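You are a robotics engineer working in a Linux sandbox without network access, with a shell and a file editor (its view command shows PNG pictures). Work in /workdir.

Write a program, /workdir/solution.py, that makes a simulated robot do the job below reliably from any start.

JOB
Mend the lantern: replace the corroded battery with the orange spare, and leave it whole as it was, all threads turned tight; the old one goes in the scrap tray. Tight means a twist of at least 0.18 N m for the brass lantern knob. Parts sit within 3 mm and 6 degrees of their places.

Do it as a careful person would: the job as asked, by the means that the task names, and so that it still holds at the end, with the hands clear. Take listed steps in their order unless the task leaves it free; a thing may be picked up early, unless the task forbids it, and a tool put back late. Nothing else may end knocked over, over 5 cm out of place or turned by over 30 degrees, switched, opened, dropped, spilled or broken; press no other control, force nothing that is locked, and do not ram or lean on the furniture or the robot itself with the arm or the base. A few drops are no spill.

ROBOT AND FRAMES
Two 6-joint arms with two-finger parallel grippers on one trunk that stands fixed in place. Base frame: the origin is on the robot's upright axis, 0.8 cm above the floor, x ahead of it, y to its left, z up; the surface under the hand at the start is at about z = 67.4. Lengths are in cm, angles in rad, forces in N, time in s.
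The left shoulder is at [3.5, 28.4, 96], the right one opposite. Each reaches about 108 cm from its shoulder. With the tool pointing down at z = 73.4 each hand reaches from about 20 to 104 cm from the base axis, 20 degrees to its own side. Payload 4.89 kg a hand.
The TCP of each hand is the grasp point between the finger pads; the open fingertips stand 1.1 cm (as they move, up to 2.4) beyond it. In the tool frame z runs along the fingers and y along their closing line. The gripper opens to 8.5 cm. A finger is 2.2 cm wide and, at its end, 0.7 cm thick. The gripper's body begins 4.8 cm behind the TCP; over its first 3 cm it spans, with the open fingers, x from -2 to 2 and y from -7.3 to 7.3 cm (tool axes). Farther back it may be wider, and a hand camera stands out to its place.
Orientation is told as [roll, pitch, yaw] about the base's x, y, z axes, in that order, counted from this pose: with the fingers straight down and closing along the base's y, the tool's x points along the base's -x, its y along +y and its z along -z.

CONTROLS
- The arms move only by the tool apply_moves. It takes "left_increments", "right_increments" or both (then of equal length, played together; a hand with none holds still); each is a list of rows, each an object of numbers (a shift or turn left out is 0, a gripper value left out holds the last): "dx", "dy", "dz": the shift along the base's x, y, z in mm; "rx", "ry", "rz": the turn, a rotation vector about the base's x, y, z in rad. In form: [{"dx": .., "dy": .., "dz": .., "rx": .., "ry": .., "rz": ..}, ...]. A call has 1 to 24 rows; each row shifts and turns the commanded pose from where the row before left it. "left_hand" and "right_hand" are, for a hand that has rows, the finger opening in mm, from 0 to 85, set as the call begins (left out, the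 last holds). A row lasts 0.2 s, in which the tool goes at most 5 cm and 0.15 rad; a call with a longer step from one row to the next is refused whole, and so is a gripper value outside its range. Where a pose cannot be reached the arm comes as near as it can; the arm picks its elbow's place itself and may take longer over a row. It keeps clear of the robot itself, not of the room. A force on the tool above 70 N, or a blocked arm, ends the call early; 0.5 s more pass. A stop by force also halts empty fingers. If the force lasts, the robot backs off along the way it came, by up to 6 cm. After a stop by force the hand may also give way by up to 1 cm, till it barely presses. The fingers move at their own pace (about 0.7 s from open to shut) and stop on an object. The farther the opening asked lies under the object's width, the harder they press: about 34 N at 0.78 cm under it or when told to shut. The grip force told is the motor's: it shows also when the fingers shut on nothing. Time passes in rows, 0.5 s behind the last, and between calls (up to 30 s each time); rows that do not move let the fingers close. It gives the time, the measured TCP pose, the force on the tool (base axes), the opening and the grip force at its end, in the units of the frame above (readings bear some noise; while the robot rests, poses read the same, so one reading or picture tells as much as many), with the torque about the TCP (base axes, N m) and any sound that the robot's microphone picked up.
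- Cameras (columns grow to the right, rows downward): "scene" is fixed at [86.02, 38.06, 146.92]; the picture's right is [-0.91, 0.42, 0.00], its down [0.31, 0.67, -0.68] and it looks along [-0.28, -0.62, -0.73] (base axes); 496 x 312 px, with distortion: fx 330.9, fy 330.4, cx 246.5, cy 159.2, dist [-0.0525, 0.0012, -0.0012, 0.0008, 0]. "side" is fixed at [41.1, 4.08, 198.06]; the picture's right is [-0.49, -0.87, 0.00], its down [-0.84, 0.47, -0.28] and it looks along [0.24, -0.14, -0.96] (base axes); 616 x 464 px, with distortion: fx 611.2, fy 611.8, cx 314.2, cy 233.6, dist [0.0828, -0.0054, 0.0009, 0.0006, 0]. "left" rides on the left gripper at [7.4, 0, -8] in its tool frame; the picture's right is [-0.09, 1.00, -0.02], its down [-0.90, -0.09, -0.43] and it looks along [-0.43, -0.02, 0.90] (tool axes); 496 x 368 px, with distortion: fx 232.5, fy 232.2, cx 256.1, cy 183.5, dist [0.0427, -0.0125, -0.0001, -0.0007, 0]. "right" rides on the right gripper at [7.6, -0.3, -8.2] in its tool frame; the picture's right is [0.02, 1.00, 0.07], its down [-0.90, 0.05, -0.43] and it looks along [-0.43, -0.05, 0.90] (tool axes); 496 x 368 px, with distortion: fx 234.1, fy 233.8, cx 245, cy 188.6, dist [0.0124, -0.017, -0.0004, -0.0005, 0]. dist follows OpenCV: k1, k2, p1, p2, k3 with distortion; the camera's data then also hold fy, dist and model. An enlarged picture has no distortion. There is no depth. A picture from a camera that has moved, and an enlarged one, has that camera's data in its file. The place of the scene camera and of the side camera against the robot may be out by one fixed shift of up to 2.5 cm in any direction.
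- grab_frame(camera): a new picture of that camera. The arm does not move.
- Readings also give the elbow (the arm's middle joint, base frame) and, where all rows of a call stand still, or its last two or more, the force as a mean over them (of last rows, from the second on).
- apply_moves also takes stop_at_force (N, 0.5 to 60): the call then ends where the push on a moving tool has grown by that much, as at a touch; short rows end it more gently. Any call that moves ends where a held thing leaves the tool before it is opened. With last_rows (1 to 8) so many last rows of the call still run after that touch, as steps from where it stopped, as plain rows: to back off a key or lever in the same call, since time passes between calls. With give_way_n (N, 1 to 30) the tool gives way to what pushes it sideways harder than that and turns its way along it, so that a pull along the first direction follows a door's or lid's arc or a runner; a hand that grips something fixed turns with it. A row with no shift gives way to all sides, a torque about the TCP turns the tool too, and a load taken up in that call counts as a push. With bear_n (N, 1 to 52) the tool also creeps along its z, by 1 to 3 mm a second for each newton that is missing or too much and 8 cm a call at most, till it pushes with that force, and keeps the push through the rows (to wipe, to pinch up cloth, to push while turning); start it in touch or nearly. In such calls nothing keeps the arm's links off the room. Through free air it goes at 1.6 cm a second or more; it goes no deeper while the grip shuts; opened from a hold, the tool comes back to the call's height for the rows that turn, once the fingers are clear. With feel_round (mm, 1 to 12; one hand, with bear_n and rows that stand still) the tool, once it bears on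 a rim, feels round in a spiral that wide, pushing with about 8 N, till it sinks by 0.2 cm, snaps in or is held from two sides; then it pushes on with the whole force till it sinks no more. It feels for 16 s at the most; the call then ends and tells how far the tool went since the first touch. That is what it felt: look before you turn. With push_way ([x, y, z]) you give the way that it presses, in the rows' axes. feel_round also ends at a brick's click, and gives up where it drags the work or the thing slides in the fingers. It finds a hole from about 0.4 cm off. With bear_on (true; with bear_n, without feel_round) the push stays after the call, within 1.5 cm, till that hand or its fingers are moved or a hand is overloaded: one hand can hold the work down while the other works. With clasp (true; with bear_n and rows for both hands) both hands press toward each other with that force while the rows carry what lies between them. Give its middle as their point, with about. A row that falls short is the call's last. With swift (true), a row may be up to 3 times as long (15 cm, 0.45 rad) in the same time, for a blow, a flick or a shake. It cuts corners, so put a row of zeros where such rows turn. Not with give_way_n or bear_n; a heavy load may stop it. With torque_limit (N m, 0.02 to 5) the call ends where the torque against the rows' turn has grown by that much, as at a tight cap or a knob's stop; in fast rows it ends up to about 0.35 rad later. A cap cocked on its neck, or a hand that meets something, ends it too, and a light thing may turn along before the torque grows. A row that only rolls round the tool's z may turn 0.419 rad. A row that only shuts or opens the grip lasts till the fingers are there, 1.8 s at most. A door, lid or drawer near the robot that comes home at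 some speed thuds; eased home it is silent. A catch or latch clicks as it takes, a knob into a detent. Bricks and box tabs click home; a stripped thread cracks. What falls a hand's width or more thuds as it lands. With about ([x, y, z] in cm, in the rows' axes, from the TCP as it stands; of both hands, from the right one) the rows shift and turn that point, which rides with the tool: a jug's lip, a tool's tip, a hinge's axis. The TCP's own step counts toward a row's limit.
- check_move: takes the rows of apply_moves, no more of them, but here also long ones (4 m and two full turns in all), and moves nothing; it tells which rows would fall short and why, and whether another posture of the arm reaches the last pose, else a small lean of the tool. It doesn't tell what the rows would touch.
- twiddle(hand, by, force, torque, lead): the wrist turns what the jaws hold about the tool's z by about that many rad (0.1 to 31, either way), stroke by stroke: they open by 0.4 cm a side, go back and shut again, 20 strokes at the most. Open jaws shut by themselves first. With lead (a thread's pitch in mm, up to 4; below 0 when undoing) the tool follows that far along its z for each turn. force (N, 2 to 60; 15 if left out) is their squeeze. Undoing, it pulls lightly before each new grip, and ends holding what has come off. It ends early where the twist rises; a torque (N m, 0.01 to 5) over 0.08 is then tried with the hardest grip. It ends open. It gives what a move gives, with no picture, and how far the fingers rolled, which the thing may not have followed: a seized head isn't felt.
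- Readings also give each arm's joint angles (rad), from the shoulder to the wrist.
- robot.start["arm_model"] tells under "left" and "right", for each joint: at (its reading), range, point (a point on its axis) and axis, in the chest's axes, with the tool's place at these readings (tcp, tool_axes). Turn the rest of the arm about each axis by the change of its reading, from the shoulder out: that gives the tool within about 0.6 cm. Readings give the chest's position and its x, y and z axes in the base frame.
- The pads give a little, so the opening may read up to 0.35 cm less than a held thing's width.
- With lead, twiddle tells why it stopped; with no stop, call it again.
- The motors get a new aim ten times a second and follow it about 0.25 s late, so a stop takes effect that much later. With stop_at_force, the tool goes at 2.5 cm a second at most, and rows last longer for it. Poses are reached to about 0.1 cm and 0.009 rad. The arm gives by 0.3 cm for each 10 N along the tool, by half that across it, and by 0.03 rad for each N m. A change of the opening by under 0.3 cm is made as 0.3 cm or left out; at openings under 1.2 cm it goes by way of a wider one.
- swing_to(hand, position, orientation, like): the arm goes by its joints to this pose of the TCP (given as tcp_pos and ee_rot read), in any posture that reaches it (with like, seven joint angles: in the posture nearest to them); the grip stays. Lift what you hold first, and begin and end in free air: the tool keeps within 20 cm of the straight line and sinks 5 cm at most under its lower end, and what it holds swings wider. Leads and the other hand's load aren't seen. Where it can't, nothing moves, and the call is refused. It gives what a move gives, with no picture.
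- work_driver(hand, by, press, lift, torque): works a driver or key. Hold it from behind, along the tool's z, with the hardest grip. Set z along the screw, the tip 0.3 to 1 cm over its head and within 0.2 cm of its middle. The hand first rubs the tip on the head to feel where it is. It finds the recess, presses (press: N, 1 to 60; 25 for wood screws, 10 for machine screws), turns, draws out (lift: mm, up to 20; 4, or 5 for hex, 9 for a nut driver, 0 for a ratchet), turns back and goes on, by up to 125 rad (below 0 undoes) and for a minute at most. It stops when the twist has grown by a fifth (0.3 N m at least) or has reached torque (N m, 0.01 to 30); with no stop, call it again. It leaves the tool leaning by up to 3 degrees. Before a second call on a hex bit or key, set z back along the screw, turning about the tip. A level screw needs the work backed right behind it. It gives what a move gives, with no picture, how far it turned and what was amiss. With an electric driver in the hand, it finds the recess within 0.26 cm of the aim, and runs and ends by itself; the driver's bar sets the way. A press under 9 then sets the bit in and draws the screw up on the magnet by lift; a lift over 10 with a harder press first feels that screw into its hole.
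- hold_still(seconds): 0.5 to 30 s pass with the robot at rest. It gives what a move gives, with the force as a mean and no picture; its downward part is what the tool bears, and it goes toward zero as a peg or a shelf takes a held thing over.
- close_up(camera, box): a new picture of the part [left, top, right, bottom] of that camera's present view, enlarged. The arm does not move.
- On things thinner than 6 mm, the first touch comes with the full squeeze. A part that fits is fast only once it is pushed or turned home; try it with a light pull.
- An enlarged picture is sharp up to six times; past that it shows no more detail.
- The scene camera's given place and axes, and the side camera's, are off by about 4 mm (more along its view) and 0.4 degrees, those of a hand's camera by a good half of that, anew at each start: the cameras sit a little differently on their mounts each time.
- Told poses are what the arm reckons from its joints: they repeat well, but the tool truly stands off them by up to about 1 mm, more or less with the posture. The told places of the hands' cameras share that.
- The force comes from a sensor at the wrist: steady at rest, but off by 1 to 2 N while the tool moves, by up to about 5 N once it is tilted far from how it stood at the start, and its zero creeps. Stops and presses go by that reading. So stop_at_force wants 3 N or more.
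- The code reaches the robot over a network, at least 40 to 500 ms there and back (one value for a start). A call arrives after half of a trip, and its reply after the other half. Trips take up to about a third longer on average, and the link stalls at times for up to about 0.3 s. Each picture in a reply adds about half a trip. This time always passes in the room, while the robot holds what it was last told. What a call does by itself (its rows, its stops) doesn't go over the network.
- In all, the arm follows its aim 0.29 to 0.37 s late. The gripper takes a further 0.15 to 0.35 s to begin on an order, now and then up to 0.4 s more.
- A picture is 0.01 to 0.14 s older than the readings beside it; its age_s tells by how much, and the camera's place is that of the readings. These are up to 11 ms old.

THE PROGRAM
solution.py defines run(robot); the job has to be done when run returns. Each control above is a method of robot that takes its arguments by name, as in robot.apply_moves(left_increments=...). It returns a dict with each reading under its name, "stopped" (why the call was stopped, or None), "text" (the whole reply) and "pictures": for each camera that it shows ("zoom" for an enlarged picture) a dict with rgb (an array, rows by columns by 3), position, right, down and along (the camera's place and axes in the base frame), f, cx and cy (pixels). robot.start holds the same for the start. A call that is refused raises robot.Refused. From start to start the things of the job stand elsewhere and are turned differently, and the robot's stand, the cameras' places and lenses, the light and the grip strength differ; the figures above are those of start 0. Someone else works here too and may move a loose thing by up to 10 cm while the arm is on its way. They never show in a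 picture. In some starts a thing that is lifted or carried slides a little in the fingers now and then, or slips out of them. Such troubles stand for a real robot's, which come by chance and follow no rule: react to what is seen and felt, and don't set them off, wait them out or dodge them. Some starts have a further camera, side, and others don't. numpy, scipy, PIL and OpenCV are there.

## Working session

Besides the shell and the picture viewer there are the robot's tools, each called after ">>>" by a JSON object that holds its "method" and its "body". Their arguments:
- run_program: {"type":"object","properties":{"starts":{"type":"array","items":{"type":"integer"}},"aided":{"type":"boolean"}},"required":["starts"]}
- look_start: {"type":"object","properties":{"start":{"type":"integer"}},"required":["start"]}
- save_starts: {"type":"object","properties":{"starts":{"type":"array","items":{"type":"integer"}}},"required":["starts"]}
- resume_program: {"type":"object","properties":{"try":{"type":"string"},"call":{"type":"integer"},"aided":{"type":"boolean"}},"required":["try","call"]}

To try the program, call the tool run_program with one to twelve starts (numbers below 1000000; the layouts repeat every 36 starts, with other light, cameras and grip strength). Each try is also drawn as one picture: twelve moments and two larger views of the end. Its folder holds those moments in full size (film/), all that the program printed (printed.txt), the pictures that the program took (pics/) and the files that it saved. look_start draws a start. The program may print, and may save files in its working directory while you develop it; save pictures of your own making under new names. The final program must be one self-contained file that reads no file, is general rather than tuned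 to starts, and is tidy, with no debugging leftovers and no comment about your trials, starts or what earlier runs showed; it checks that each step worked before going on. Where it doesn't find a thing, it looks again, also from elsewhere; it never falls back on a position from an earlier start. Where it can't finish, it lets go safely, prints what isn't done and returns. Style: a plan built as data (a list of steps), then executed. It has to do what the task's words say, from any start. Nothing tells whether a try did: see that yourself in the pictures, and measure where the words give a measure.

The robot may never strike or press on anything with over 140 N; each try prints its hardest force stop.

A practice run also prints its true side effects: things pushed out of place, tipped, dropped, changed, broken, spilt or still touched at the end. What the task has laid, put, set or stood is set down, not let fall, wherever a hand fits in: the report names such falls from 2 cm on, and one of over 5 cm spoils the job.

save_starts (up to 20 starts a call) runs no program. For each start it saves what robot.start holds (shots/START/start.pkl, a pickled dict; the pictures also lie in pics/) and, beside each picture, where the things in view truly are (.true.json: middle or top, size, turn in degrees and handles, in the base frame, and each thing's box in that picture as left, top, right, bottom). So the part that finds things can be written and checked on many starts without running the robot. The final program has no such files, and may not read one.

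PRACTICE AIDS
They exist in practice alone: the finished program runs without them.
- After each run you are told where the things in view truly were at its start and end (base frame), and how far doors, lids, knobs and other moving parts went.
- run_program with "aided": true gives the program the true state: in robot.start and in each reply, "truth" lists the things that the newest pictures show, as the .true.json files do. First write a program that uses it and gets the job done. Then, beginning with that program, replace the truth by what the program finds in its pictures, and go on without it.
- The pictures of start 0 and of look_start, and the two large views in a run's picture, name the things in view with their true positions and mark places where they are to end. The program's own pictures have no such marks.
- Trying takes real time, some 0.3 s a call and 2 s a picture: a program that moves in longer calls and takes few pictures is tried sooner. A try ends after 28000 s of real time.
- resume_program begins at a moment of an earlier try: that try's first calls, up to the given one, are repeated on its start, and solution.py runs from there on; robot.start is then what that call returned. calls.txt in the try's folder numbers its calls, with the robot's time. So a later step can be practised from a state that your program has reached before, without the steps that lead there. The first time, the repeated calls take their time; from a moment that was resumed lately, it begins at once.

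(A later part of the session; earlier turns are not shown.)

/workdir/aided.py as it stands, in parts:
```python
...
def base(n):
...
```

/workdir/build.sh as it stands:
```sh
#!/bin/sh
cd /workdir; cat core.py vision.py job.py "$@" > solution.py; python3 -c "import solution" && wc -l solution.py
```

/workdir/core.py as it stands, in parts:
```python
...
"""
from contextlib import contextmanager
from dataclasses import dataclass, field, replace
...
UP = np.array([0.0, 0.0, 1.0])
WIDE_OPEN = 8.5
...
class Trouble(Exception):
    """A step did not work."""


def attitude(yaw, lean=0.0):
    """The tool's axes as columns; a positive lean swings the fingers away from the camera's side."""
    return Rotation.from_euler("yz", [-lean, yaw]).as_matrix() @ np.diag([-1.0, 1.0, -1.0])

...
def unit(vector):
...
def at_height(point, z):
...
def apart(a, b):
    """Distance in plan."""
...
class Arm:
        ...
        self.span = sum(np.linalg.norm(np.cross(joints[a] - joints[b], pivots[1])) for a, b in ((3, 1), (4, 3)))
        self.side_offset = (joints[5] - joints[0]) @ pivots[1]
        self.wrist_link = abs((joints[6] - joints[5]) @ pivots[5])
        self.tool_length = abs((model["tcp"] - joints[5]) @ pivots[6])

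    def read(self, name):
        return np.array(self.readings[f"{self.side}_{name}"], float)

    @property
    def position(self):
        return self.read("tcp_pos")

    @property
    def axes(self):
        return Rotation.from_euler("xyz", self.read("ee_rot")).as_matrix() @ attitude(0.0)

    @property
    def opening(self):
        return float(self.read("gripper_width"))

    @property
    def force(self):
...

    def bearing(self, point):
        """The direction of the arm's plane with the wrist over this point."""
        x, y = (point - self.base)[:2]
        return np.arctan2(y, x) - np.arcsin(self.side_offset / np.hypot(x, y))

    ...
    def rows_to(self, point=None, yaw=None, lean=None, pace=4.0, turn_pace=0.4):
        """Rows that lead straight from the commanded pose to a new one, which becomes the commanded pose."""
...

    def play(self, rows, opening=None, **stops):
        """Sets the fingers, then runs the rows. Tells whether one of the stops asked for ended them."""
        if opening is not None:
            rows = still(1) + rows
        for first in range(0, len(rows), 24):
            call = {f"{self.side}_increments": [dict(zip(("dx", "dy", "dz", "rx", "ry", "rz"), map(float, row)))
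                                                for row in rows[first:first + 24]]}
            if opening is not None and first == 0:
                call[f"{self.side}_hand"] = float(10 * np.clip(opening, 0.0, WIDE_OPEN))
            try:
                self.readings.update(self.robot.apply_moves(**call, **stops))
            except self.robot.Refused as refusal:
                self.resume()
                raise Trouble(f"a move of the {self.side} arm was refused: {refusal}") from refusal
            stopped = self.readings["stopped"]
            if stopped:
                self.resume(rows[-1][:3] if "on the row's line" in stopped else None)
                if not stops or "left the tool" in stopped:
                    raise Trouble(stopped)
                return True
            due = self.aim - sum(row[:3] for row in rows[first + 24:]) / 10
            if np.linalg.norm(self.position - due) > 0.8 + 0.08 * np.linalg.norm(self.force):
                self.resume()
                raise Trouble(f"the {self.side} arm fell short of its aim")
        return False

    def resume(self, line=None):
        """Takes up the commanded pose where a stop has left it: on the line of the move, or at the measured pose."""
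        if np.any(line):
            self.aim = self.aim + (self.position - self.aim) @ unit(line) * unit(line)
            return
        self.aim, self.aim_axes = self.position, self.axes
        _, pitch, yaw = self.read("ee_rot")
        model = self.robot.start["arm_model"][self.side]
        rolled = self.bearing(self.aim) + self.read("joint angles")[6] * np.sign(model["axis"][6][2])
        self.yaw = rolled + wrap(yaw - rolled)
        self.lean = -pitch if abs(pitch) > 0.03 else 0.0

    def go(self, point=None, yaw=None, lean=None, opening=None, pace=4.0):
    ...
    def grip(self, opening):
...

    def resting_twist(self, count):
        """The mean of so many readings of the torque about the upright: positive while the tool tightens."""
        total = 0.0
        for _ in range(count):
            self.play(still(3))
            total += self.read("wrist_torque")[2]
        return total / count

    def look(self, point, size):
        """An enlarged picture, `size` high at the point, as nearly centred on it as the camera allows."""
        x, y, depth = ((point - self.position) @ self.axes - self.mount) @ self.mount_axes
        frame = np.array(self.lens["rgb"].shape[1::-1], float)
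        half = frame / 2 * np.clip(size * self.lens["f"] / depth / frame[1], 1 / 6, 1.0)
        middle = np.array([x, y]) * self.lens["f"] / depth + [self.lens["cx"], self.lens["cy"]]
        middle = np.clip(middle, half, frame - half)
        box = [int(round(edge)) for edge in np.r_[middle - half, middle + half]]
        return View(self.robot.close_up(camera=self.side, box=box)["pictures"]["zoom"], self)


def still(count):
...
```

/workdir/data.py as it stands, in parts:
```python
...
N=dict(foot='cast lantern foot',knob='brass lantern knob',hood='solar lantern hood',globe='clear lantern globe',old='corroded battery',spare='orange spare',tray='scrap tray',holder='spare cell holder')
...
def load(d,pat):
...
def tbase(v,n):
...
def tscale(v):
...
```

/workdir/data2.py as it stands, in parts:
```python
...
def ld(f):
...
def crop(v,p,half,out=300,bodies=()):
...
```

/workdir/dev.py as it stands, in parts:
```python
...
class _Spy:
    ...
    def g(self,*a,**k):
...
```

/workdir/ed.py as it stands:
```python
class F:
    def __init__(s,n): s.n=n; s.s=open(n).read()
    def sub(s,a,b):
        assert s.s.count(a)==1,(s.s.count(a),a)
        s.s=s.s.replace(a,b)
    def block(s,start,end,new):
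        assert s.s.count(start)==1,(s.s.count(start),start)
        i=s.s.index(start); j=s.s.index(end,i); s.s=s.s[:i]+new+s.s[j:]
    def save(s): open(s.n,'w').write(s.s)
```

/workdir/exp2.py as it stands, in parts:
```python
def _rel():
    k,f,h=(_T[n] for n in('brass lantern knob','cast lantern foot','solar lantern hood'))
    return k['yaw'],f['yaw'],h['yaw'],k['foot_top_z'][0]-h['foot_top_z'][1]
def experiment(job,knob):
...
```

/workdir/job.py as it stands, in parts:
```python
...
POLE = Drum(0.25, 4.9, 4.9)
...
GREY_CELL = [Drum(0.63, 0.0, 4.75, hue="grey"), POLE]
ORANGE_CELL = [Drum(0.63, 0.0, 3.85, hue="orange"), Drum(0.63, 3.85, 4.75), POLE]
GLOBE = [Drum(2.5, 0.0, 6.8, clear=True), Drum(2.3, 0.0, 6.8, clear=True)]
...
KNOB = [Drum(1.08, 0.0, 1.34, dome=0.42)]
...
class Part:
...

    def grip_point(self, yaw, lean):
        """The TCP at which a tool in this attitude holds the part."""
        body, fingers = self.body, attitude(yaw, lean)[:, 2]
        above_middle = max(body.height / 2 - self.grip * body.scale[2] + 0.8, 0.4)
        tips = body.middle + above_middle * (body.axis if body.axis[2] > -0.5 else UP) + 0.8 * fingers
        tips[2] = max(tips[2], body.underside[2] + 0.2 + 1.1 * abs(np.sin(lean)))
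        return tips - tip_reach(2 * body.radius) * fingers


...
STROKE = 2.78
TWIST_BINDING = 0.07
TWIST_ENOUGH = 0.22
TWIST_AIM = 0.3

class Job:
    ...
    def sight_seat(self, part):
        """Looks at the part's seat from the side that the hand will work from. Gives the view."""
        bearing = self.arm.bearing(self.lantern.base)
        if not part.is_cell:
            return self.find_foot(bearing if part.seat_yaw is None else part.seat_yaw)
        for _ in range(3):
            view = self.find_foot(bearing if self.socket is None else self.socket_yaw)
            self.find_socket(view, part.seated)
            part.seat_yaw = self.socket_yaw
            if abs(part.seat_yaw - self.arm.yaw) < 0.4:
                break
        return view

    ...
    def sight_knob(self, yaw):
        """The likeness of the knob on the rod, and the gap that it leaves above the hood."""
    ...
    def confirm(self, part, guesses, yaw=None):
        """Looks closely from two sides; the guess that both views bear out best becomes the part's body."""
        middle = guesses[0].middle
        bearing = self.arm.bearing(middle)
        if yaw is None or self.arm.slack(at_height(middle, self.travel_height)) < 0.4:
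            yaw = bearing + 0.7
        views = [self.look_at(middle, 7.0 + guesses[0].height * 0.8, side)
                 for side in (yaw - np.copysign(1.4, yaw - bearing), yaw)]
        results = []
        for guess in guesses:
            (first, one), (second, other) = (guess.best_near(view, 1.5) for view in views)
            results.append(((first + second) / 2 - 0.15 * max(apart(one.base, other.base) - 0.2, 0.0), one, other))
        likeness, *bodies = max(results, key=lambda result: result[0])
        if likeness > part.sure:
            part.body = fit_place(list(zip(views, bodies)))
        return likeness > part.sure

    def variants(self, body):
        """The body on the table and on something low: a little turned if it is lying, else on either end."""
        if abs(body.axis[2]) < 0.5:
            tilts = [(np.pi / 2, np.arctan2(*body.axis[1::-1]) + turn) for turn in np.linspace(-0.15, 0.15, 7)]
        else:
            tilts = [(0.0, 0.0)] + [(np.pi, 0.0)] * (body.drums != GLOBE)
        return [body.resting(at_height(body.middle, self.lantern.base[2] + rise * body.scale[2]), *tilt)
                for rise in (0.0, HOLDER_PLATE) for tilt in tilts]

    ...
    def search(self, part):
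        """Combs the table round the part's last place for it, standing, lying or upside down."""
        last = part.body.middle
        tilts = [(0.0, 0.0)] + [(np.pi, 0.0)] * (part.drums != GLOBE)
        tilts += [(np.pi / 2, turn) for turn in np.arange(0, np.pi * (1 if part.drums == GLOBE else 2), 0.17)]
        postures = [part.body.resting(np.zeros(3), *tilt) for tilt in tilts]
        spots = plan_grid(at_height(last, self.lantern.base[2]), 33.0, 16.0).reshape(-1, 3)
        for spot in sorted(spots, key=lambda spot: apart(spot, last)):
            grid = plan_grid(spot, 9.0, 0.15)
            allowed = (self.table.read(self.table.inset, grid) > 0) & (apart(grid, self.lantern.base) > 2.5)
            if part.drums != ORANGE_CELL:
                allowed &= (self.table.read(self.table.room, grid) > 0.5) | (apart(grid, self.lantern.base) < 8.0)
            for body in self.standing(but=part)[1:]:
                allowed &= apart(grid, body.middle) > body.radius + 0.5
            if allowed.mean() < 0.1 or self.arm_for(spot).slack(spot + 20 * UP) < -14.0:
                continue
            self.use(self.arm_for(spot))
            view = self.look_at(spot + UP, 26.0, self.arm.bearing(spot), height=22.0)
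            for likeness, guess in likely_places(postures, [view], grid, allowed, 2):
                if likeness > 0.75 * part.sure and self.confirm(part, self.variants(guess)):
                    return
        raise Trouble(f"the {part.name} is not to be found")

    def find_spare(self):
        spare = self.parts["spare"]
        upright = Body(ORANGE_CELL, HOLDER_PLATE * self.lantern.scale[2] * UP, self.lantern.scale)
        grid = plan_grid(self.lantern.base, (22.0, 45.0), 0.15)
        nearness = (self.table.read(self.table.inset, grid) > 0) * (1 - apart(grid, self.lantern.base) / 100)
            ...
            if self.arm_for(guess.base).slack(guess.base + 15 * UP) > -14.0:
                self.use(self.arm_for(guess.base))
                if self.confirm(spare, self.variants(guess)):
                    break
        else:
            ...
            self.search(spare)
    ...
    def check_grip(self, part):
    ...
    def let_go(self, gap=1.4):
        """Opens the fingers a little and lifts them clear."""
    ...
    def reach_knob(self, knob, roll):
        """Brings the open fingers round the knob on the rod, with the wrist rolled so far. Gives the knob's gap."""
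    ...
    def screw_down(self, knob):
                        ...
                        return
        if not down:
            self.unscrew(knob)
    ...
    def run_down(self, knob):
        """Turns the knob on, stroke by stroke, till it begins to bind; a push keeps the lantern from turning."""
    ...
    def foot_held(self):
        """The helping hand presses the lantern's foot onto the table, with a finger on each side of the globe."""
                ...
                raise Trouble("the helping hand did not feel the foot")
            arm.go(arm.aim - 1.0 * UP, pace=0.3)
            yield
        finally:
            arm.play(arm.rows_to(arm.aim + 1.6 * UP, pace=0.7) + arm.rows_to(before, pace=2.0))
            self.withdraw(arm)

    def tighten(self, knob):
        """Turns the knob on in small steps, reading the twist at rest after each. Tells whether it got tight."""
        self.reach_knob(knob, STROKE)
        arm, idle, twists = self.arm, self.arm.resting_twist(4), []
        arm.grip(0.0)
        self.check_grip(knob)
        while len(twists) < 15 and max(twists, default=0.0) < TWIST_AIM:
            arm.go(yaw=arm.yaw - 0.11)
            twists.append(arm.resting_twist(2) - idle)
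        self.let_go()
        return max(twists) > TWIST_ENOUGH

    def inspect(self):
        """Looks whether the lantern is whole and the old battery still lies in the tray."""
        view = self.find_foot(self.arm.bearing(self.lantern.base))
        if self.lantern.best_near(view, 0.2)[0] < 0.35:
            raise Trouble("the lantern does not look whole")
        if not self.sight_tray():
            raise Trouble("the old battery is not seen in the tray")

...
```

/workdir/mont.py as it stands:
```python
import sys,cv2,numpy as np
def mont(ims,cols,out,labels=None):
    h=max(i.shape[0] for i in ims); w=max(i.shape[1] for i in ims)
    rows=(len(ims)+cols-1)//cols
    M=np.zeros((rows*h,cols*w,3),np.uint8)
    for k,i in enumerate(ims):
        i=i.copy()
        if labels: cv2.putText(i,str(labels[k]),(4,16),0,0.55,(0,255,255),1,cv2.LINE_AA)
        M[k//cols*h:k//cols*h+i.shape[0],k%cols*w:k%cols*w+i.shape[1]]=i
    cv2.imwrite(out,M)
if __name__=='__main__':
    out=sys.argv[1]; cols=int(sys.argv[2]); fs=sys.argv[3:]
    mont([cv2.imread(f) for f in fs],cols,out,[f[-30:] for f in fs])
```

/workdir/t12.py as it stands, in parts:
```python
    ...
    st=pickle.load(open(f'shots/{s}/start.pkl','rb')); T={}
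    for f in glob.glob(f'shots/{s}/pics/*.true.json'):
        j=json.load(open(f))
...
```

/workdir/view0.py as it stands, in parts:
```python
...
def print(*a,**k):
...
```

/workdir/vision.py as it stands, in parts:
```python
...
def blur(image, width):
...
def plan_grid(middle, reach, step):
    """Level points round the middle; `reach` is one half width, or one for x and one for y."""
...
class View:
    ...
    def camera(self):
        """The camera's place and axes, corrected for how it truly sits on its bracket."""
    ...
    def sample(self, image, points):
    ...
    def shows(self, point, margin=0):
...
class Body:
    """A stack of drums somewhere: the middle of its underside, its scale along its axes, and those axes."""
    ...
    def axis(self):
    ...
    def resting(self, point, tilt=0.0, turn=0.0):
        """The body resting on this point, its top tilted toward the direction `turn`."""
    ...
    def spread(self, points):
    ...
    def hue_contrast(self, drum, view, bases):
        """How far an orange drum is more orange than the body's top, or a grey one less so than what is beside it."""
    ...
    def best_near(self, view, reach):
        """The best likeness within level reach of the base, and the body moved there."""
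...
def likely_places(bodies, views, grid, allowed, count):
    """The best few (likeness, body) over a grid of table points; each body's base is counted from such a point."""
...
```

```bash
cd /workdir && python3 pl1.py 017; for s in 3 4 10 14; do echo "== $s"; h=r; [ $s = 14 ] && h=l; grep " $h \[" runs/017_start$s/log.txt | tail -n +6 | tail -6 | cut -c1-150; awk '{printf "%s:%s,%s,%s  ",$1,$15,$16,$17}' runs/017_start$s/exp.txt | tr -s ' ' '\n' | awk 'NR%7==1' | tr '\n' ' '; echo; done
```

```text
== 3
. 43 74.3 r [70.83, 27.18, 76.08] [-0.798, 0.672] F [0.7, 2.2, 2.3] T -0.14 w 6.33
. 44 79.0 r [77.86, 32.81, 71.9] [-0.799, 0.672] F [1.1, 2.2, 2.2] T -0.12 w 6.33
. 45 81.4 r [77.86, 32.79, 70.79] [-0.799, 0.672] F [0.8, 2.4, 3.5] T -0.15 w 6.33 stopped in row 9): the force on the tool changed by as muc
. 46 83.0 r [77.86, 32.82, 70.76] [-0.808, 0.672] F [-2.9, -0.9, 16.9] T -0.19 w 6.4
. 144 209.6 r [70.94, 27.2, 77.0] [-0.817, 0.677] F [1.3, 2.8, 2.3] T -0.19 w 6.44
. 145 214.6 r [48.03, -47.94, 100.8] [-0.016, 0.005] F [-0.1, 0.2, -0.1] T -0.02 w 6.44
A:-2.6,-0.4,16.7 A:-1.1,-0.4,16.5 A:-2.6,-2.1,16.8 A:-4.3,-2.4,18.4 Ah:-4.0,-2.6,18.7 U:-1.0,0.1,17.6 U:-0.8,0.2,17.3 Uo:0.6,0.1,16.4 B:0.0,1.1,15.9 B:-0.4,1.3,15.9 B:-2.0,0.6,16.0 
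== 4
. 50 113.9 r [82.03, 15.22, 72.09] [-0.799, 0.506] F [0.2, 0.2, 1.3] T 0.06 w 6.43
. 51 118.7 r [89.9, 19.58, 67.94] [-0.799, 0.506] F [-0.6, 0.7, 0.1] T -0.03 w 6.43
. 52 121.2 r [89.92, 19.61, 66.91] [-0.799, 0.508] F [-0.4, 0.3, 1.5] T 0.01 w 6.43 stopped in row 9): the force on the tool changed by as muc
. 53 122.9 r [90.04, 19.72, 66.84] [-0.81, 0.508] F [-3.2, -0.6, 15.6] T 0.0 w 6.48
. 166 288.8 r [82.15, 15.4, 72.91] [-0.819, 0.482] F [-0.5, 0.0, 0.4] T 0.03 w 6.55
A:-2.4,-0.8,15.7 A:-0.4,0.0,15.7 A:-0.6,0.0,15.8 U:-1.2,-0.2,16.1 U:-1.4,-0.4,16.0 Uh:-1.3,-0.4,15.8 B:-1.3,-0.2,15.8 B:-1.5,-0.3,15.6 B:-0.9,0.6,15.8 B:-4.6,-3.3,16.4 B:-4.5,-2.6,17.1 
== 10
. 48 126.9 r [71.44, 23.01, 75.66] [-0.801, 0.639] F [-0.6, 2.1, 1.5] T -0.23 w 6.12
. 49 132.1 r [78.73, 28.4, 71.5] [-0.805, 0.639] F [-0.6, 2.2, 1.4] T -0.25 w 6.12
. 50 134.9 r [78.74, 28.4, 70.45] [-0.81, 0.644] F [-0.6, 2.3, 2.8] T -0.24 w 6.12 stopped in row 9): the force on the tool changed by as muc
. 51 137.6 r [78.7, 28.43, 70.52] [-0.815, 0.644] F [-3.7, -0.3, 16.6] T -0.44 w 5.92
. 198 389.2 r [78.07, 27.91, 71.44] [-0.806, 0.639] F [-1.0, 2.4, 1.0] T -0.27 w 6.16 stopped in row 4): the held thing left the tool; the comma
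A:-3.8,-0.2,16.8 A:-2.9,0.7,16.6 A:-2.7,0.6,16.3 A:-3.0,0.5,16.5 A:-2.7,0.7,16.3 Ao:-2.5,0.9,16.3 U:-2.5,0.9,16.7 U:-2.3,1.5,16.1 B:-2.0,1.7,15.8 B:-1.5,2.0,15.7 B:-1.8,1.7,16.1 B:-1.9,1.6,16.0 B:-2.2,1.3,16.0 Bo:-1.9,1.4,16.0 C:-2.0,1.2,15.9 C:-2.5,1.0,16.4 
== 14
. 55 106.8 l [80.08, -12.64, 77.65] [-0.797, -0.496] F [3.6, -4.2, 0.8] T 0.22 w 6.52
. 56 111.5 l [88.1, -16.83, 73.38] [-0.799, -0.494] F [2.7, -5.0, 0.3] T 0.34 w 6.52
. 57 113.6 l [88.09, -16.84, 72.8] [-0.803, -0.492] F [2.0, -6.2, 2.0] T 0.38 w 6.56 stopped in row 7: the force on the tool changed by as much
. 58 115.2 l [88.09, -16.91, 72.73] [-0.812, -0.485] F [0.1, -5.3, 14.0] T 0.26 w 6.6
. 79 144.7 l [80.07, -12.64, 78.58] [-0.812, -0.487] F [2.9, -4.7, 0.5] T 0.28 w 6.64
. 80 149.3 l [47.97, 47.97, 102.95] [-0.012, 0.0] F [0.0, -0.1, 0.9] T 0.01 w 6.64
A:0.5,-5.3,14.1 A:-1.7,-3.9,15.5 
```

View /workdir/v/a.png

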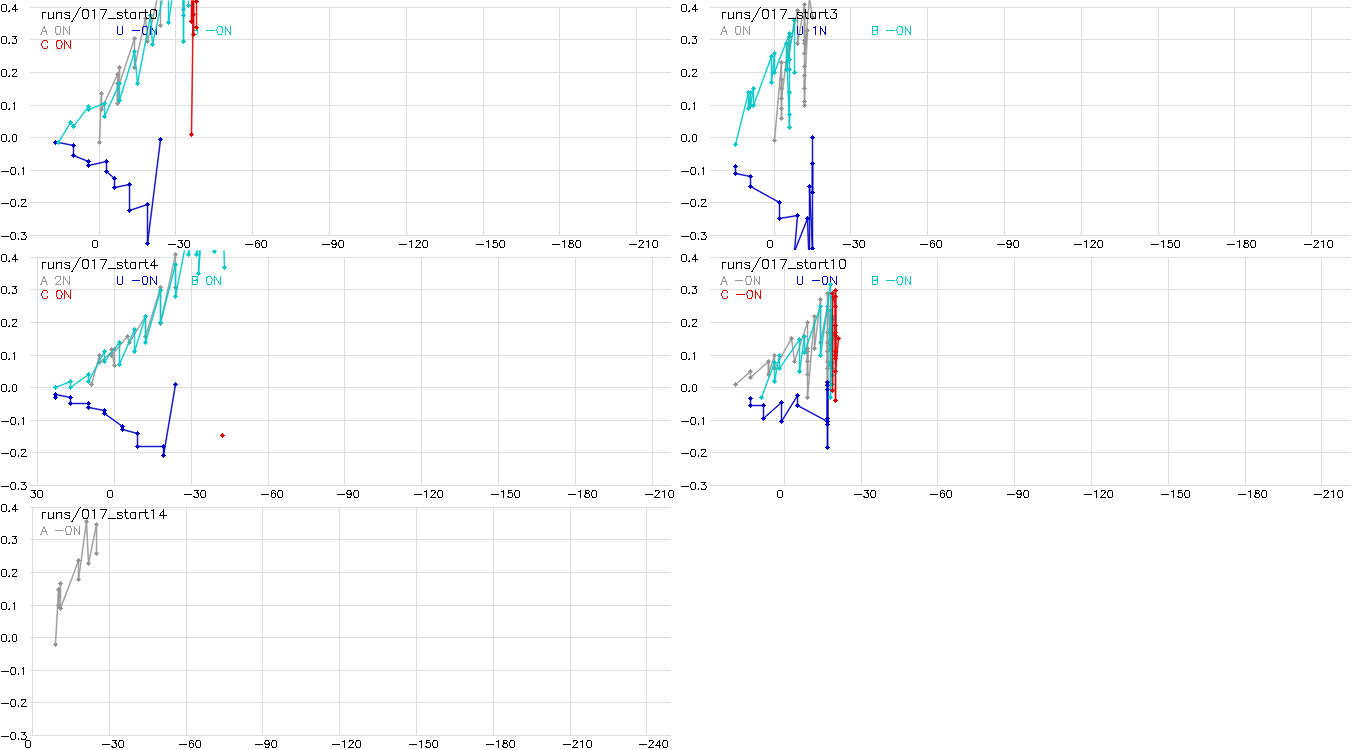

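```bash
cd /workdir && for s in 3 4 14; do echo "== $s"; grep -B9 "> recover" runs/017_start$s/log.txt | cut -c1-200; done
```

```text
== 3
. 137 199.1 l [80.22, 34.4, 79.71] [-0.003, 1.993] F [0.7, 0.8, 0.5] T 0.08 w 2.13
. 138 200.4 l [80.23, 34.4, 79.71] [-0.003, 1.991] F [0.6, 1.4, 0.5] T 0.04 w 2.13
. 139 201.3 l [80.23, 34.46, 79.72] [-0.002, 1.885] F [1.2, 0.7, 0.5] T 0.3 w 2.06
. 140 202.7 l [80.23, 34.46, 79.72] [-0.004, 1.881] F [2.3, 1.8, 0.3] T 0.22 w 2.06
. 141 203.6 l [80.26, 34.45, 79.72] [-0.004, 1.777] F [2.5, 1.0, 0.0] T 0.37 w 2.13
. 142 204.9 l [80.26, 34.45, 79.72] [-0.004, 1.773] F [1.9, 0.8, 0.3] T 0.21 w 2.13
. 143 206.4 l [80.32, 34.42, 79.72] [-0.003, 1.672] F [0.9, 0.2, 0.2] T 0.02 w 2.13 stopped in row 1): the held thing left the tool; the comma
. 144 209.6 r [70.94, 27.2, 77.0] [-0.817, 0.677] F [1.3, 2.8, 2.3] T -0.19 w 6.44
. 145 214.6 r [48.03, -47.94, 100.8] [-0.016, 0.005] F [-0.1, 0.2, -0.1] T -0.02 w 6.44
> recover
== 4
 . 159 276.2 l [92.69, 20.87, 75.68] [0.002, 2.695] F [-0.8, -0.4, -0.3] T 0.0 w 3.36
< reach_knob = 0.00
. 160 277.6 l [92.69, 20.87, 75.67] [0.002, 2.695] F [-0.4, -0.4, 0.0] T 0.01 w 3.31
. 161 279.1 l [92.69, 20.87, 75.67] [0.002, 2.695] F [-0.4, -0.4, 0.1] T 0.0 w 3.31
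. 162 280.6 l [92.69, 20.86, 75.67] [0.002, 2.695] F [-0.6, -0.4, 0.1] T 0.01 w 3.31
. 163 282.0 l [92.69, 20.87, 75.67] [0.002, 2.695] F [-0.5, -0.4, 0.1] T 0.01 w 3.31
. 164 283.8 l [92.68, 20.91, 75.72] [0.002, 2.694] F [0.8, 0.7, 0.2] T -0.14 w 2.16
. 165 285.3 l [92.72, 20.9, 75.73] [-0.002, 2.518] F [1.8, 0.9, 0.1] T 0.11 w 2.11 stopped in row 1): the held thing left the tool; the comma
. 166 288.8 r [82.15, 15.4, 72.91] [-0.819, 0.482] F [-0.5, 0.0, 0.4] T 0.03 w 6.55
> recover
== 14
. 72 134.6 r [90.32, -18.13, 81.86] [0.005, 2.585] F [1.2, 0.3, 0.3] T 0.25 w 2.16
. 73 135.9 r [90.33, -18.13, 81.86] [0.003, 2.583] F [1.4, 0.8, 0.1] T 0.19 w 2.16
. 74 136.9 r [90.31, -18.12, 81.86] [0.005, 2.482] F [1.2, 0.4, 0.3] T 0.37 w 2.2
. 75 138.3 r [90.32, -18.12, 81.86] [0.005, 2.479] F [1.9, 0.5, 0.4] T 0.24 w 2.2
. 76 139.3 r [90.32, -18.14, 81.86] [0.007, 2.368] F [1.0, -0.5, 0.3] T 0.36 w 2.2
. 77 140.7 r [90.32, -18.14, 81.86] [0.009, 2.365] F [2.5, -0.8, 0.3] T 0.27 w 2.2
. 78 142.3 r [90.32, -18.17, 81.86] [0.003, 2.257] F [0.4, -0.3, 0.3] T 0.01 w 2.24 stopped in row 1: the held thing left the tool; the comman
. 79 144.7 l [80.07, -12.64, 78.58] [-0.812, -0.487] F [2.9, -4.7, 0.5] T 0.28 w 6.64
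. 80 149.3 l [47.97, 47.97, 102.95] [-0.012, 0.0] F [0.0, -0.1, 0.9] T 0.01 w 6.64
> recover
```

```bash
cd /workdir && python3 - <<'E'
from ed import F
c=F('core.py')
c.sub("from contextlib import contextmanager","from contextlib import contextmanager, suppress")
c.sub('''    """A step did not work."""
''','''    """A step did not work."""


class Slip(Trouble):
    """The fingers have lost their hold."""
''')
c.block('    def play(self','    def resume(self','''    def send(self, rows, opening=None, **stops):
        """Makes one call of the robot. Tells why it was stopped, if it was."""
        call = {f"{self.side}_increments": [dict(zip(("dx", "dy", "dz", "rx", "ry", "rz"), map(float, row)))
                                            for row in rows]}
        if opening is not None:
            call[f"{self.side}_hand"] = float(10 * np.clip(opening, 0.0, WIDE_OPEN))
        try:
            self.readings.update(self.robot.apply_moves(**call, **stops))
        except self.robot.Refused as refusal:
            self.resume()
            raise Trouble(f"a move of the {self.side} arm was refused: {refusal}") from refusal
        return self.readings["stopped"]

    def play(self, rows, opening=None, **stops):
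        """Sets the fingers, then runs the rows. Tells whether one of the stops asked for ended them."""
        if opening is not None:
            rows = still(1) + rows
        for first in range(0, len(rows), 24):
            stopped = self.send(rows[first:first + 24], None if first else opening, **stops)
            if stopped:
                self.resume(rows[-1][:3] if "on the row's line" in stopped else None)
                if "left the tool" in stopped:
                    raise Slip(stopped)
                if not stops:
                    raise Trouble(stopped)
                return True
            due = self.aim - sum(row[:3] for row in rows[first + 24:]) / 10
            if np.linalg.norm(self.position - due) > 0.8 + 0.08 * np.linalg.norm(self.force):
                self.resume()
                raise Trouble(f"the {self.side} arm fell short of its aim")
        return False

''')
c.block('    def resting_twist(self','    def look(self','''    def ease_off(self):
        """Ends a press from above, and takes the pose in which the hand comes to rest for the commanded one."""
        self.send([np.r_[5 * UP, 0.0, 0.0, 0.0]] * 3 + still(3), self.opening + 0.8)
        self.resume()

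''')
c.sub('''    def bearing(self, point):''','''    @property
    def twist(self):
        """The torque on the tool about the upright: positive while it tightens."""
        return self.read("wrist_torque")[2]

    def bearing(self, point):''')
c.save()
j=F('job.py')
j.block('''        for _ in range(3):
            self.run_down(knob)''','        if not down:','''        twist = 0.0
        for _ in range(3):
            if twist < 2 * TWIST_BINDING:
                self.run_down(knob)
            down = self.sight_knob(self.arm.bearing(self.lantern.base) + STROKE)[1] < 0.3
            if down:
                with self.foot_held():
                    twist = self.tighten(knob)
            if twist > TWIST_ENOUGH:
                print(f"The knob is tightened to {twist:.2f} N m.")
                return
''')
j.sub('''            arm.go(arm.aim - 1.0 * UP, pace=0.3)
''','''            arm.go(arm.aim - 1.1 * UP, pace=0.3)
''')
j.sub('''            arm.play(arm.rows_to(arm.aim + 1.6 * UP, pace=0.7) + arm.rows_to(before, pace=2.0))
''','''            arm.ease_off()
            arm.go(before, pace=2.0)
''')
j.block('    def tighten(self','    def inspect(self','''    def tighten(self, knob):
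        """Turns the knob on in small steps, till it is tight or the pads slip. Gives the greatest twist read."""
        self.reach_knob(knob, STROKE)
        arm, idle, twist = self.arm, [], 0.0
        for _ in range(3):
            arm.play(still(2))
            idle.append(arm.twist)
        arm.grip(0.0)
        self.check_grip(knob)
        with suppress(Slip):
            for _ in range(15):
                arm.go(yaw=arm.yaw - 0.11)
                twist = max(twist, arm.twist - np.mean(idle))
                if twist > TWIST_AIM:
                    break
        self.let_go()
        return twist

''')
j.sub("TWIST_ENOUGH = 0.22\nTWIST_AIM = 0.3","TWIST_ENOUGH = 0.23\nTWIST_AIM = 0.33")
j.save()
E
cat > t15.py <<'E'
from data2 import *
out=[]
for d in sorted(glob.glob('runs/01[34]_start*')):
    n=0
    for f in sorted(glob.glob(d+'/v*confirm-old*')+glob.glob(d+'/v*search-old*')+glob.glob(d+'/v*sight_tray*')):
        v=ld(f); t=v.truth.get(N['old'])
        if t and v.shows(np.array(t['centre']),-20) and t['foot_top_z'][0]<tbase(v,'foot')[2]+1 and n<(4 if t['tilt']<10 else 1):
            n+=1; out.append(f); print(f,t['tilt'],t['yaw'])
pickle.dump(out,open('oldviews.pk','wb'))
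ims=[cv2.putText(crop(ld(f),np.array(ld(f).truth[N['old']]['centre']),4,190),f.split('start')[1][:7],(3,14),0,.45,(0,255,255)) for f in out]
while len(ims)%7: ims.append(0*ims[0])
cv2.imwrite('v/a.png',np.vstack([np.hstack(ims[i:i+7]) for i in range(0,len(ims),7)]))
E
python3 t15.py
```

```text
runs/013_start1/v021_sight_tray.pkl 90 52.0
runs/014_start0/v022_sight_tray.pkl 90 61.0
runs/014_start14/v023_sight_tray.pkl 90 -118.0
runs/014_start15/v021_confirm-old.pkl 0 -29.0
runs/014_start15/v022_confirm-old.pkl 0 -29.0
runs/014_start16/v022_sight_tray.pkl 90 -122.0
runs/014_start19/v026_sight_tray.pkl 90 45.0
runs/014_start2/v023_confirm-old.pkl 0 1.0
runs/014_start2/v024_confirm-old.pkl 0 1.0
runs/014_start2/v025_search-old.pkl 0 1.0
runs/014_start2/v026_confirm-old.pkl 0 1.0
runs/014_start3/v022_sight_tray.pkl 90 54.0
runs/014_start4/v021_sight_tray.pkl 90 50.0
runs/014_start6/v022_sight_tray.pkl 90 33.0
runs/014_start7/v022_sight_tray.pkl 90 -135.0
runs/014_start8/v022_sight_tray.pkl 90 -137.0
runs/014_start9/v024_confirm-old.pkl 0 66.0
runs/014_start9/v025_confirm-old.pkl 0 66.0
runs/014_start9/v026_search-old.pkl 0 66.0
runs/014_start9/v027_confirm-old.pkl 0 66.0
```

View /workdir/v/a.png

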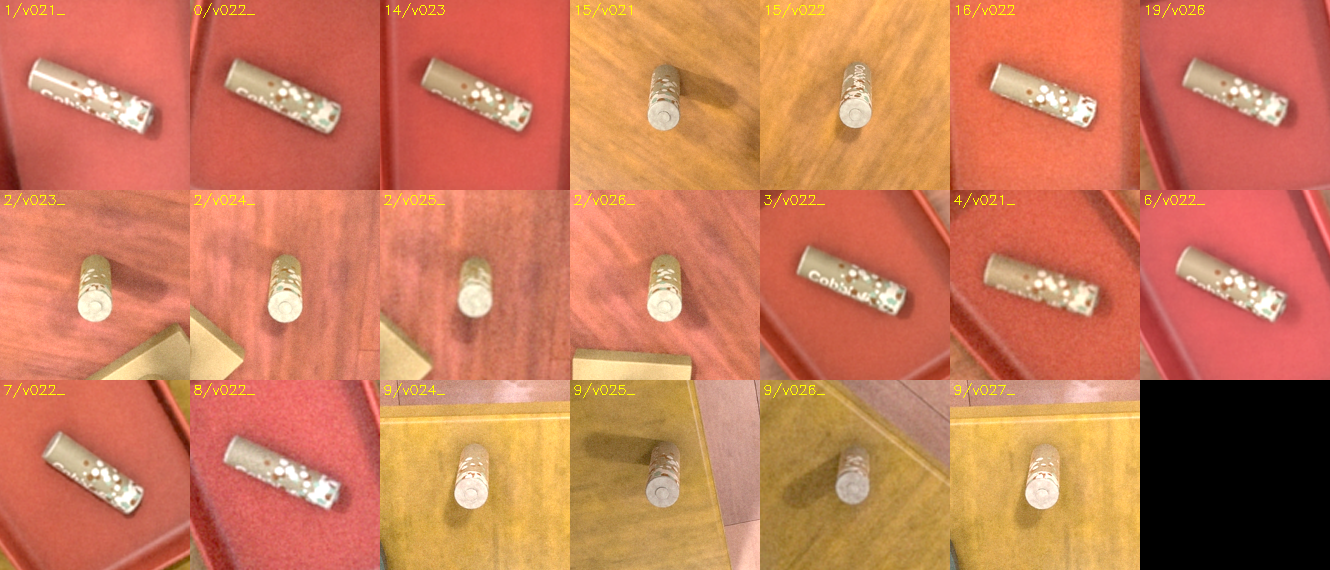

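```bash
cd /workdir && python3 - <<'E'
from ed import F
v=F('vision.py')
v.block('''    @cached_property
    def orange(self):''','''    @cached_property
    def edges''','''    @cached_property
    def warmth(self):
        """How much each pixel's red exceeds its green, and its green its blue."""
        return -np.diff(blur(self.tones, 1.5))

''')
v.block('    def hue_contrast(self','    def likeness_map','''    def hue_contrast(self, drum, view, bases):
        """How much warmer an orange drum is than the body's top, or what lies to both sides than a grey one."""
        across = drum.radius * unit(np.cross((view.camera[0] - self.base) @ self.axes, UP))
        strips = np.array([[view.sample(view.warmth, bases + self.spread(z * UP + offset * across))
                            for z in np.linspace(drum.bottom, drum.top, 5)] for offset in (-1.7, -0.6, 0.0, 0.6, 1.7)])
        if drum.hue == "orange":
            top = view.sample(view.warmth, bases + self.height * self.axis)
            return strips[1:4].min(axis=-1).max(axis=(0, 1)) - top.min(axis=-1)
        return (strips[::4].mean(axis=1).min(axis=0) - strips[1:4].mean(axis=(0, 1))).max(axis=-1)

''')
v.save()
E
cat > t16.py <<'E'
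from data2 import *
for f in pickle.load(open('oldviews.pk','rb')):
    v=ld(f); t=v.truth[N['old']]
    if t['tilt']>10: continue
    b=Body(GREY_CELL,tbase(v,'old'),tscale(v)); s,b2=b.best_near(v,1.5)
    print(f[9:26],'true %.2f off %.2f hue %.2f'%(s,apart(b.base,b2.base),b2.hue_contrast(GREY_CELL[0],v,b2.base[None,None])[0,0]))
for d in ('runs/014_start2','runs/014_start9'):
  for f in sorted(glob.glob(d+'/v*search-old*'))[:7]:
    v=ld(f); b=Body(GREY_CELL,np.zeros(3),tscale(v)); z=tbase(v,'foot')[2]
    c,a=v.camera; spot=c+a[:,2]*(z-c[2])/a[2,2]; grid=plan_grid(spot,9.0,0.15)
    P=[b.resting(np.zeros(3),*t) for t in [(0,0),(np.pi,0)]+[(np.pi/2,x) for x in np.arange(0,6.28,.17)]]
    t0=time.time(); print(f[9:22],*['%.2f(d%.1f,%.0f)'%(s,apart(g.middle,tbase(v,'old')),g.axis[2]) for s,g in likely_places(P,[v],grid,apart(grid,tbase(v,'foot'))>2.5,2)],'%.0fs'%(time.time()-t0))
E
python3 -W ignore t16.py
```

```text
start15/v021_conf true 0.45 off 0.05 hue 0.37
start15/v022_conf true 0.43 off 0.10 hue 0.47
start2/v023_confi true 0.48 off 0.05 hue 0.54
start2/v024_confi true 0.48 off 0.05 hue 0.54
start2/v025_searc true 0.37 off 0.00 hue 0.54
start2/v026_confi true 0.47 off 0.05 hue 0.55
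start9/v024_confi true 0.44 off 0.11 hue 0.54
start9/v025_confi true 0.43 off 0.20 hue 0.52
start9/v026_searc true 0.33 off 0.11 hue 0.58
start9/v027_confi true 0.45 off 0.07 hue 0.54
start2/v025_s 0.53(d0.1,-1) 0.17(d2.9,0) 4s
start2/v028_s 0.08(d16.1,0) 0.08(d13.5,0) 4s
start2/v029_s 0.32(d16.6,-1) 0.30(d13.4,-1) 4s
start2/v030_s 0.06(d10.2,0) 0.06(d22.7,0) 4s
start2/v031_s 0.10(d17.5,0) 0.10(d23.6,0) 3s
start2/v032_s 0.14(d16.3,-1) 0.12(d12.6,0) 3s
start2/v033_s 0.12(d28.3,-1) 0.08(d23.2,0) 3s
start9/v026_s 0.49(d0.2,-1) 0.17(d2.8,0) 3s
start9/v029_s 0.31(d21.2,-1) 0.26(d17.8,1) 4s
start9/v030_s 0.10(d24.0,-1) 0.08(d6.1,0) 3s
start9/v031_s 0.23(d17.9,0) 0.11(d13.2,0) 4s
start9/v032_s 0.07(d24.6,0) 0.07(d10.4,0) 4s
start9/v033_s 0.08(d31.5,0) 0.08(d30.6,0) 4s
start9/v034_s 0.15(d20.7,-1) 0.09(d21.8,0) 4s
```

```bash
cd /workdir && cat > t17.py <<'E'
from data2 import *
import json
print([ (s,)+tuple({t['tilt'] for f in glob.glob(f'shots/{s}/pics/*.true.json') for t in (lambda d:d if isinstance(d,list) else d.get('things',d))(json.load(open(f))) if t['name'] in(N['spare'],N['old'])}) for s in range(20)])
ims=[]
for d in sorted(glob.glob('runs/014_start*')):
    fs=sorted(glob.glob(d+'/v*confirm-spa*'))[:2]; r=[]
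    for f in fs:
        v=ld(f); b=Body(ORANGE_CELL,tbase(v,'spare'),tscale(v)); s,b2=b.best_near(v,1.5)
        si,_=b.resting(b.base,np.pi).best_near(v,1.5); sp=replace(b2,drums=[POLE]).best_near(v,0.12)[0]
        fp=replace(b2,drums=[POLE],base=b2.base+[2.5,2.5,0]).best_near(v,0.12)[0]
        r.append('up %.2f inv %.2f pole %.2f (false %.2f)'%(s,si,sp,fp))
    print(d[9:],*r); ims.append(crop(v,b.middle,3,110))
    for f in sorted(glob.glob(d+'/v*confirm-kno*'))[:2]:
        v=ld(f); b=Body(KNOB,tbase(v,'knob'),tscale(v)); print('    knob up %.2f inv %.2f'%(b.best_near(v,1.5)[0],b.resting(b.base,np.pi).best_near(v,1.5)[0]))
cv2.imwrite('v/a.png',np.hstack(ims))
E
python3 -W ignore t17.py
```

```text
[(0, 0), (1, 0), (2, 0), (3, 0), (4, 0), (5, 0), (6, 0), (7, 0), (8, 0), (9, 0), (10, 0), (11, 0), (12, 0), (13, 0), (14, 0), (15, 0), (16, 0), (17, 0), (18, 0), (19, 0)]
start0 up 0.40 inv 0.14 pole 0.19 (false 0.08) up 0.47 inv 0.20 pole 0.21 (false 0.07)
start14 up 0.47 inv 0.34 pole 0.10 (false 0.00) up 0.48 inv 0.39 pole 0.32 (false 0.09)
    knob up 0.52 inv 0.42
    knob up 0.49 inv 0.43
start15 up 0.44 inv 0.21 pole 0.23 (false 0.09) up 0.41 inv 0.26 pole 0.15 (false 0.10)
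    knob up 0.45 inv 0.37
    knob up 0.44 inv 0.40
start16 up 0.40 inv 0.37 pole 0.18 (false 0.06) up 0.44 inv 0.27 pole 0.26 (false 0.06)
    knob up 0.49 inv 0.44
    knob up 0.50 inv 0.48
start19 up 0.00 inv 0.00 pole 0.00 (false 0.00) up 0.00 inv 0.00 pole 0.00 (false 0.00)
    knob up 0.49 inv 0.42
    knob up 0.50 inv 0.42
start2 up 0.42 inv 0.27 pole 0.19 (false 0.08) up 0.44 inv 0.24 pole 0.25 (false 0.08)
start3 up 0.46 inv 0.23 pole 0.21 (false -0.03) up 0.43 inv 0.23 pole 0.23 (false 0.12)
start4 up 0.43 inv 0.19 pole 0.20 (false 0.13) up 0.40 inv 0.17 pole 0.13 (false 0.01)
    knob up 0.53 inv 0.49
    knob up 0.43 inv 0.43
start6 up 0.44 inv 0.38 pole 0.22 (false 0.07) up 0.45 inv 0.36 pole 0.27 (false 0.09)
    knob up 0.53 inv 0.50
    knob up 0.55 inv 0.48
start7 up 0.36 inv 0.34 pole 0.19 (false 0.07) up 0.38 inv 0.33 pole 0.32 (false 0.01)
start8 up 0.41 inv 0.17 pole 0.22 (false 0.06) up 0.43 inv 0.18 pole 0.22 (false 0.06)
    knob up 0.52 inv 0.46
    knob up 0.46 inv 0.45
start9 up 0.36 inv 0.31 pole 0.34 (false 0.06) up 0.36 inv 0.31 pole 0.02 (false 0.15)
```

View /workdir/v/a.png

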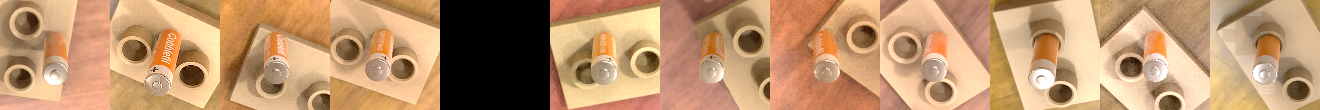

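```bash
cd /workdir && python3 - <<'E'
from ed import F
j=F('job.py')
j.sub('''    def grip_point(self, yaw, lean):''','''    @property
    def ends(self):
        """The tilts and turns in which it may stand, leaving out upside down where that makes no difference."""
        return [(0.0, 0.0)] + [(np.pi, 0.0)] * (self.drums not in (GLOBE, GREY_CELL))

    def grip_point(self, yaw, lean):''')
j.block('    def variants(self','        return [body.resting(at_height(body.middle, self.lantern.base[2] + rise','''    def variants(self, part, body):
        """The body on the table and on something low: a little turned if it is lying, else on either end."""
        tilts = part.ends
        if abs(body.axis[2]) < 0.5:
            tilts = [(np.pi / 2, np.arctan2(*body.axis[1::-1]) + turn) for turn in np.linspace(-0.15, 0.15, 7)]
''')
j.sub("self.confirm(part, self.variants(guess))","self.confirm(part, self.variants(part, guess))")
j.sub("self.confirm(spare, self.variants(guess))","self.confirm(spare, self.variants(spare, guess))")
j.block("        tilts = [(0.0, 0.0)] + [(np.pi, 0.0)] * (part.drums != GLOBE)","        postures = [part","""        tilts = part.ends + [(np.pi / 2, turn) for turn in np.arange(0, np.pi * len(part.ends), 0.17)]
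""")
j.sub('''            results.append(((first + second) / 2 - 0.15 * max(apart(one.base, other.base) - 0.2, 0.0), one, other))
''','''            doubt = 0.15 * max(apart(one.base, other.base) - 0.2, 0.0) + 0.04 * (guess.axis[2] < -0.5)
            results.append(((first + second) / 2 - doubt, one, other))
''')
j.save()
E
./build.sh dev.py
```

```text
1427 solution.py
```

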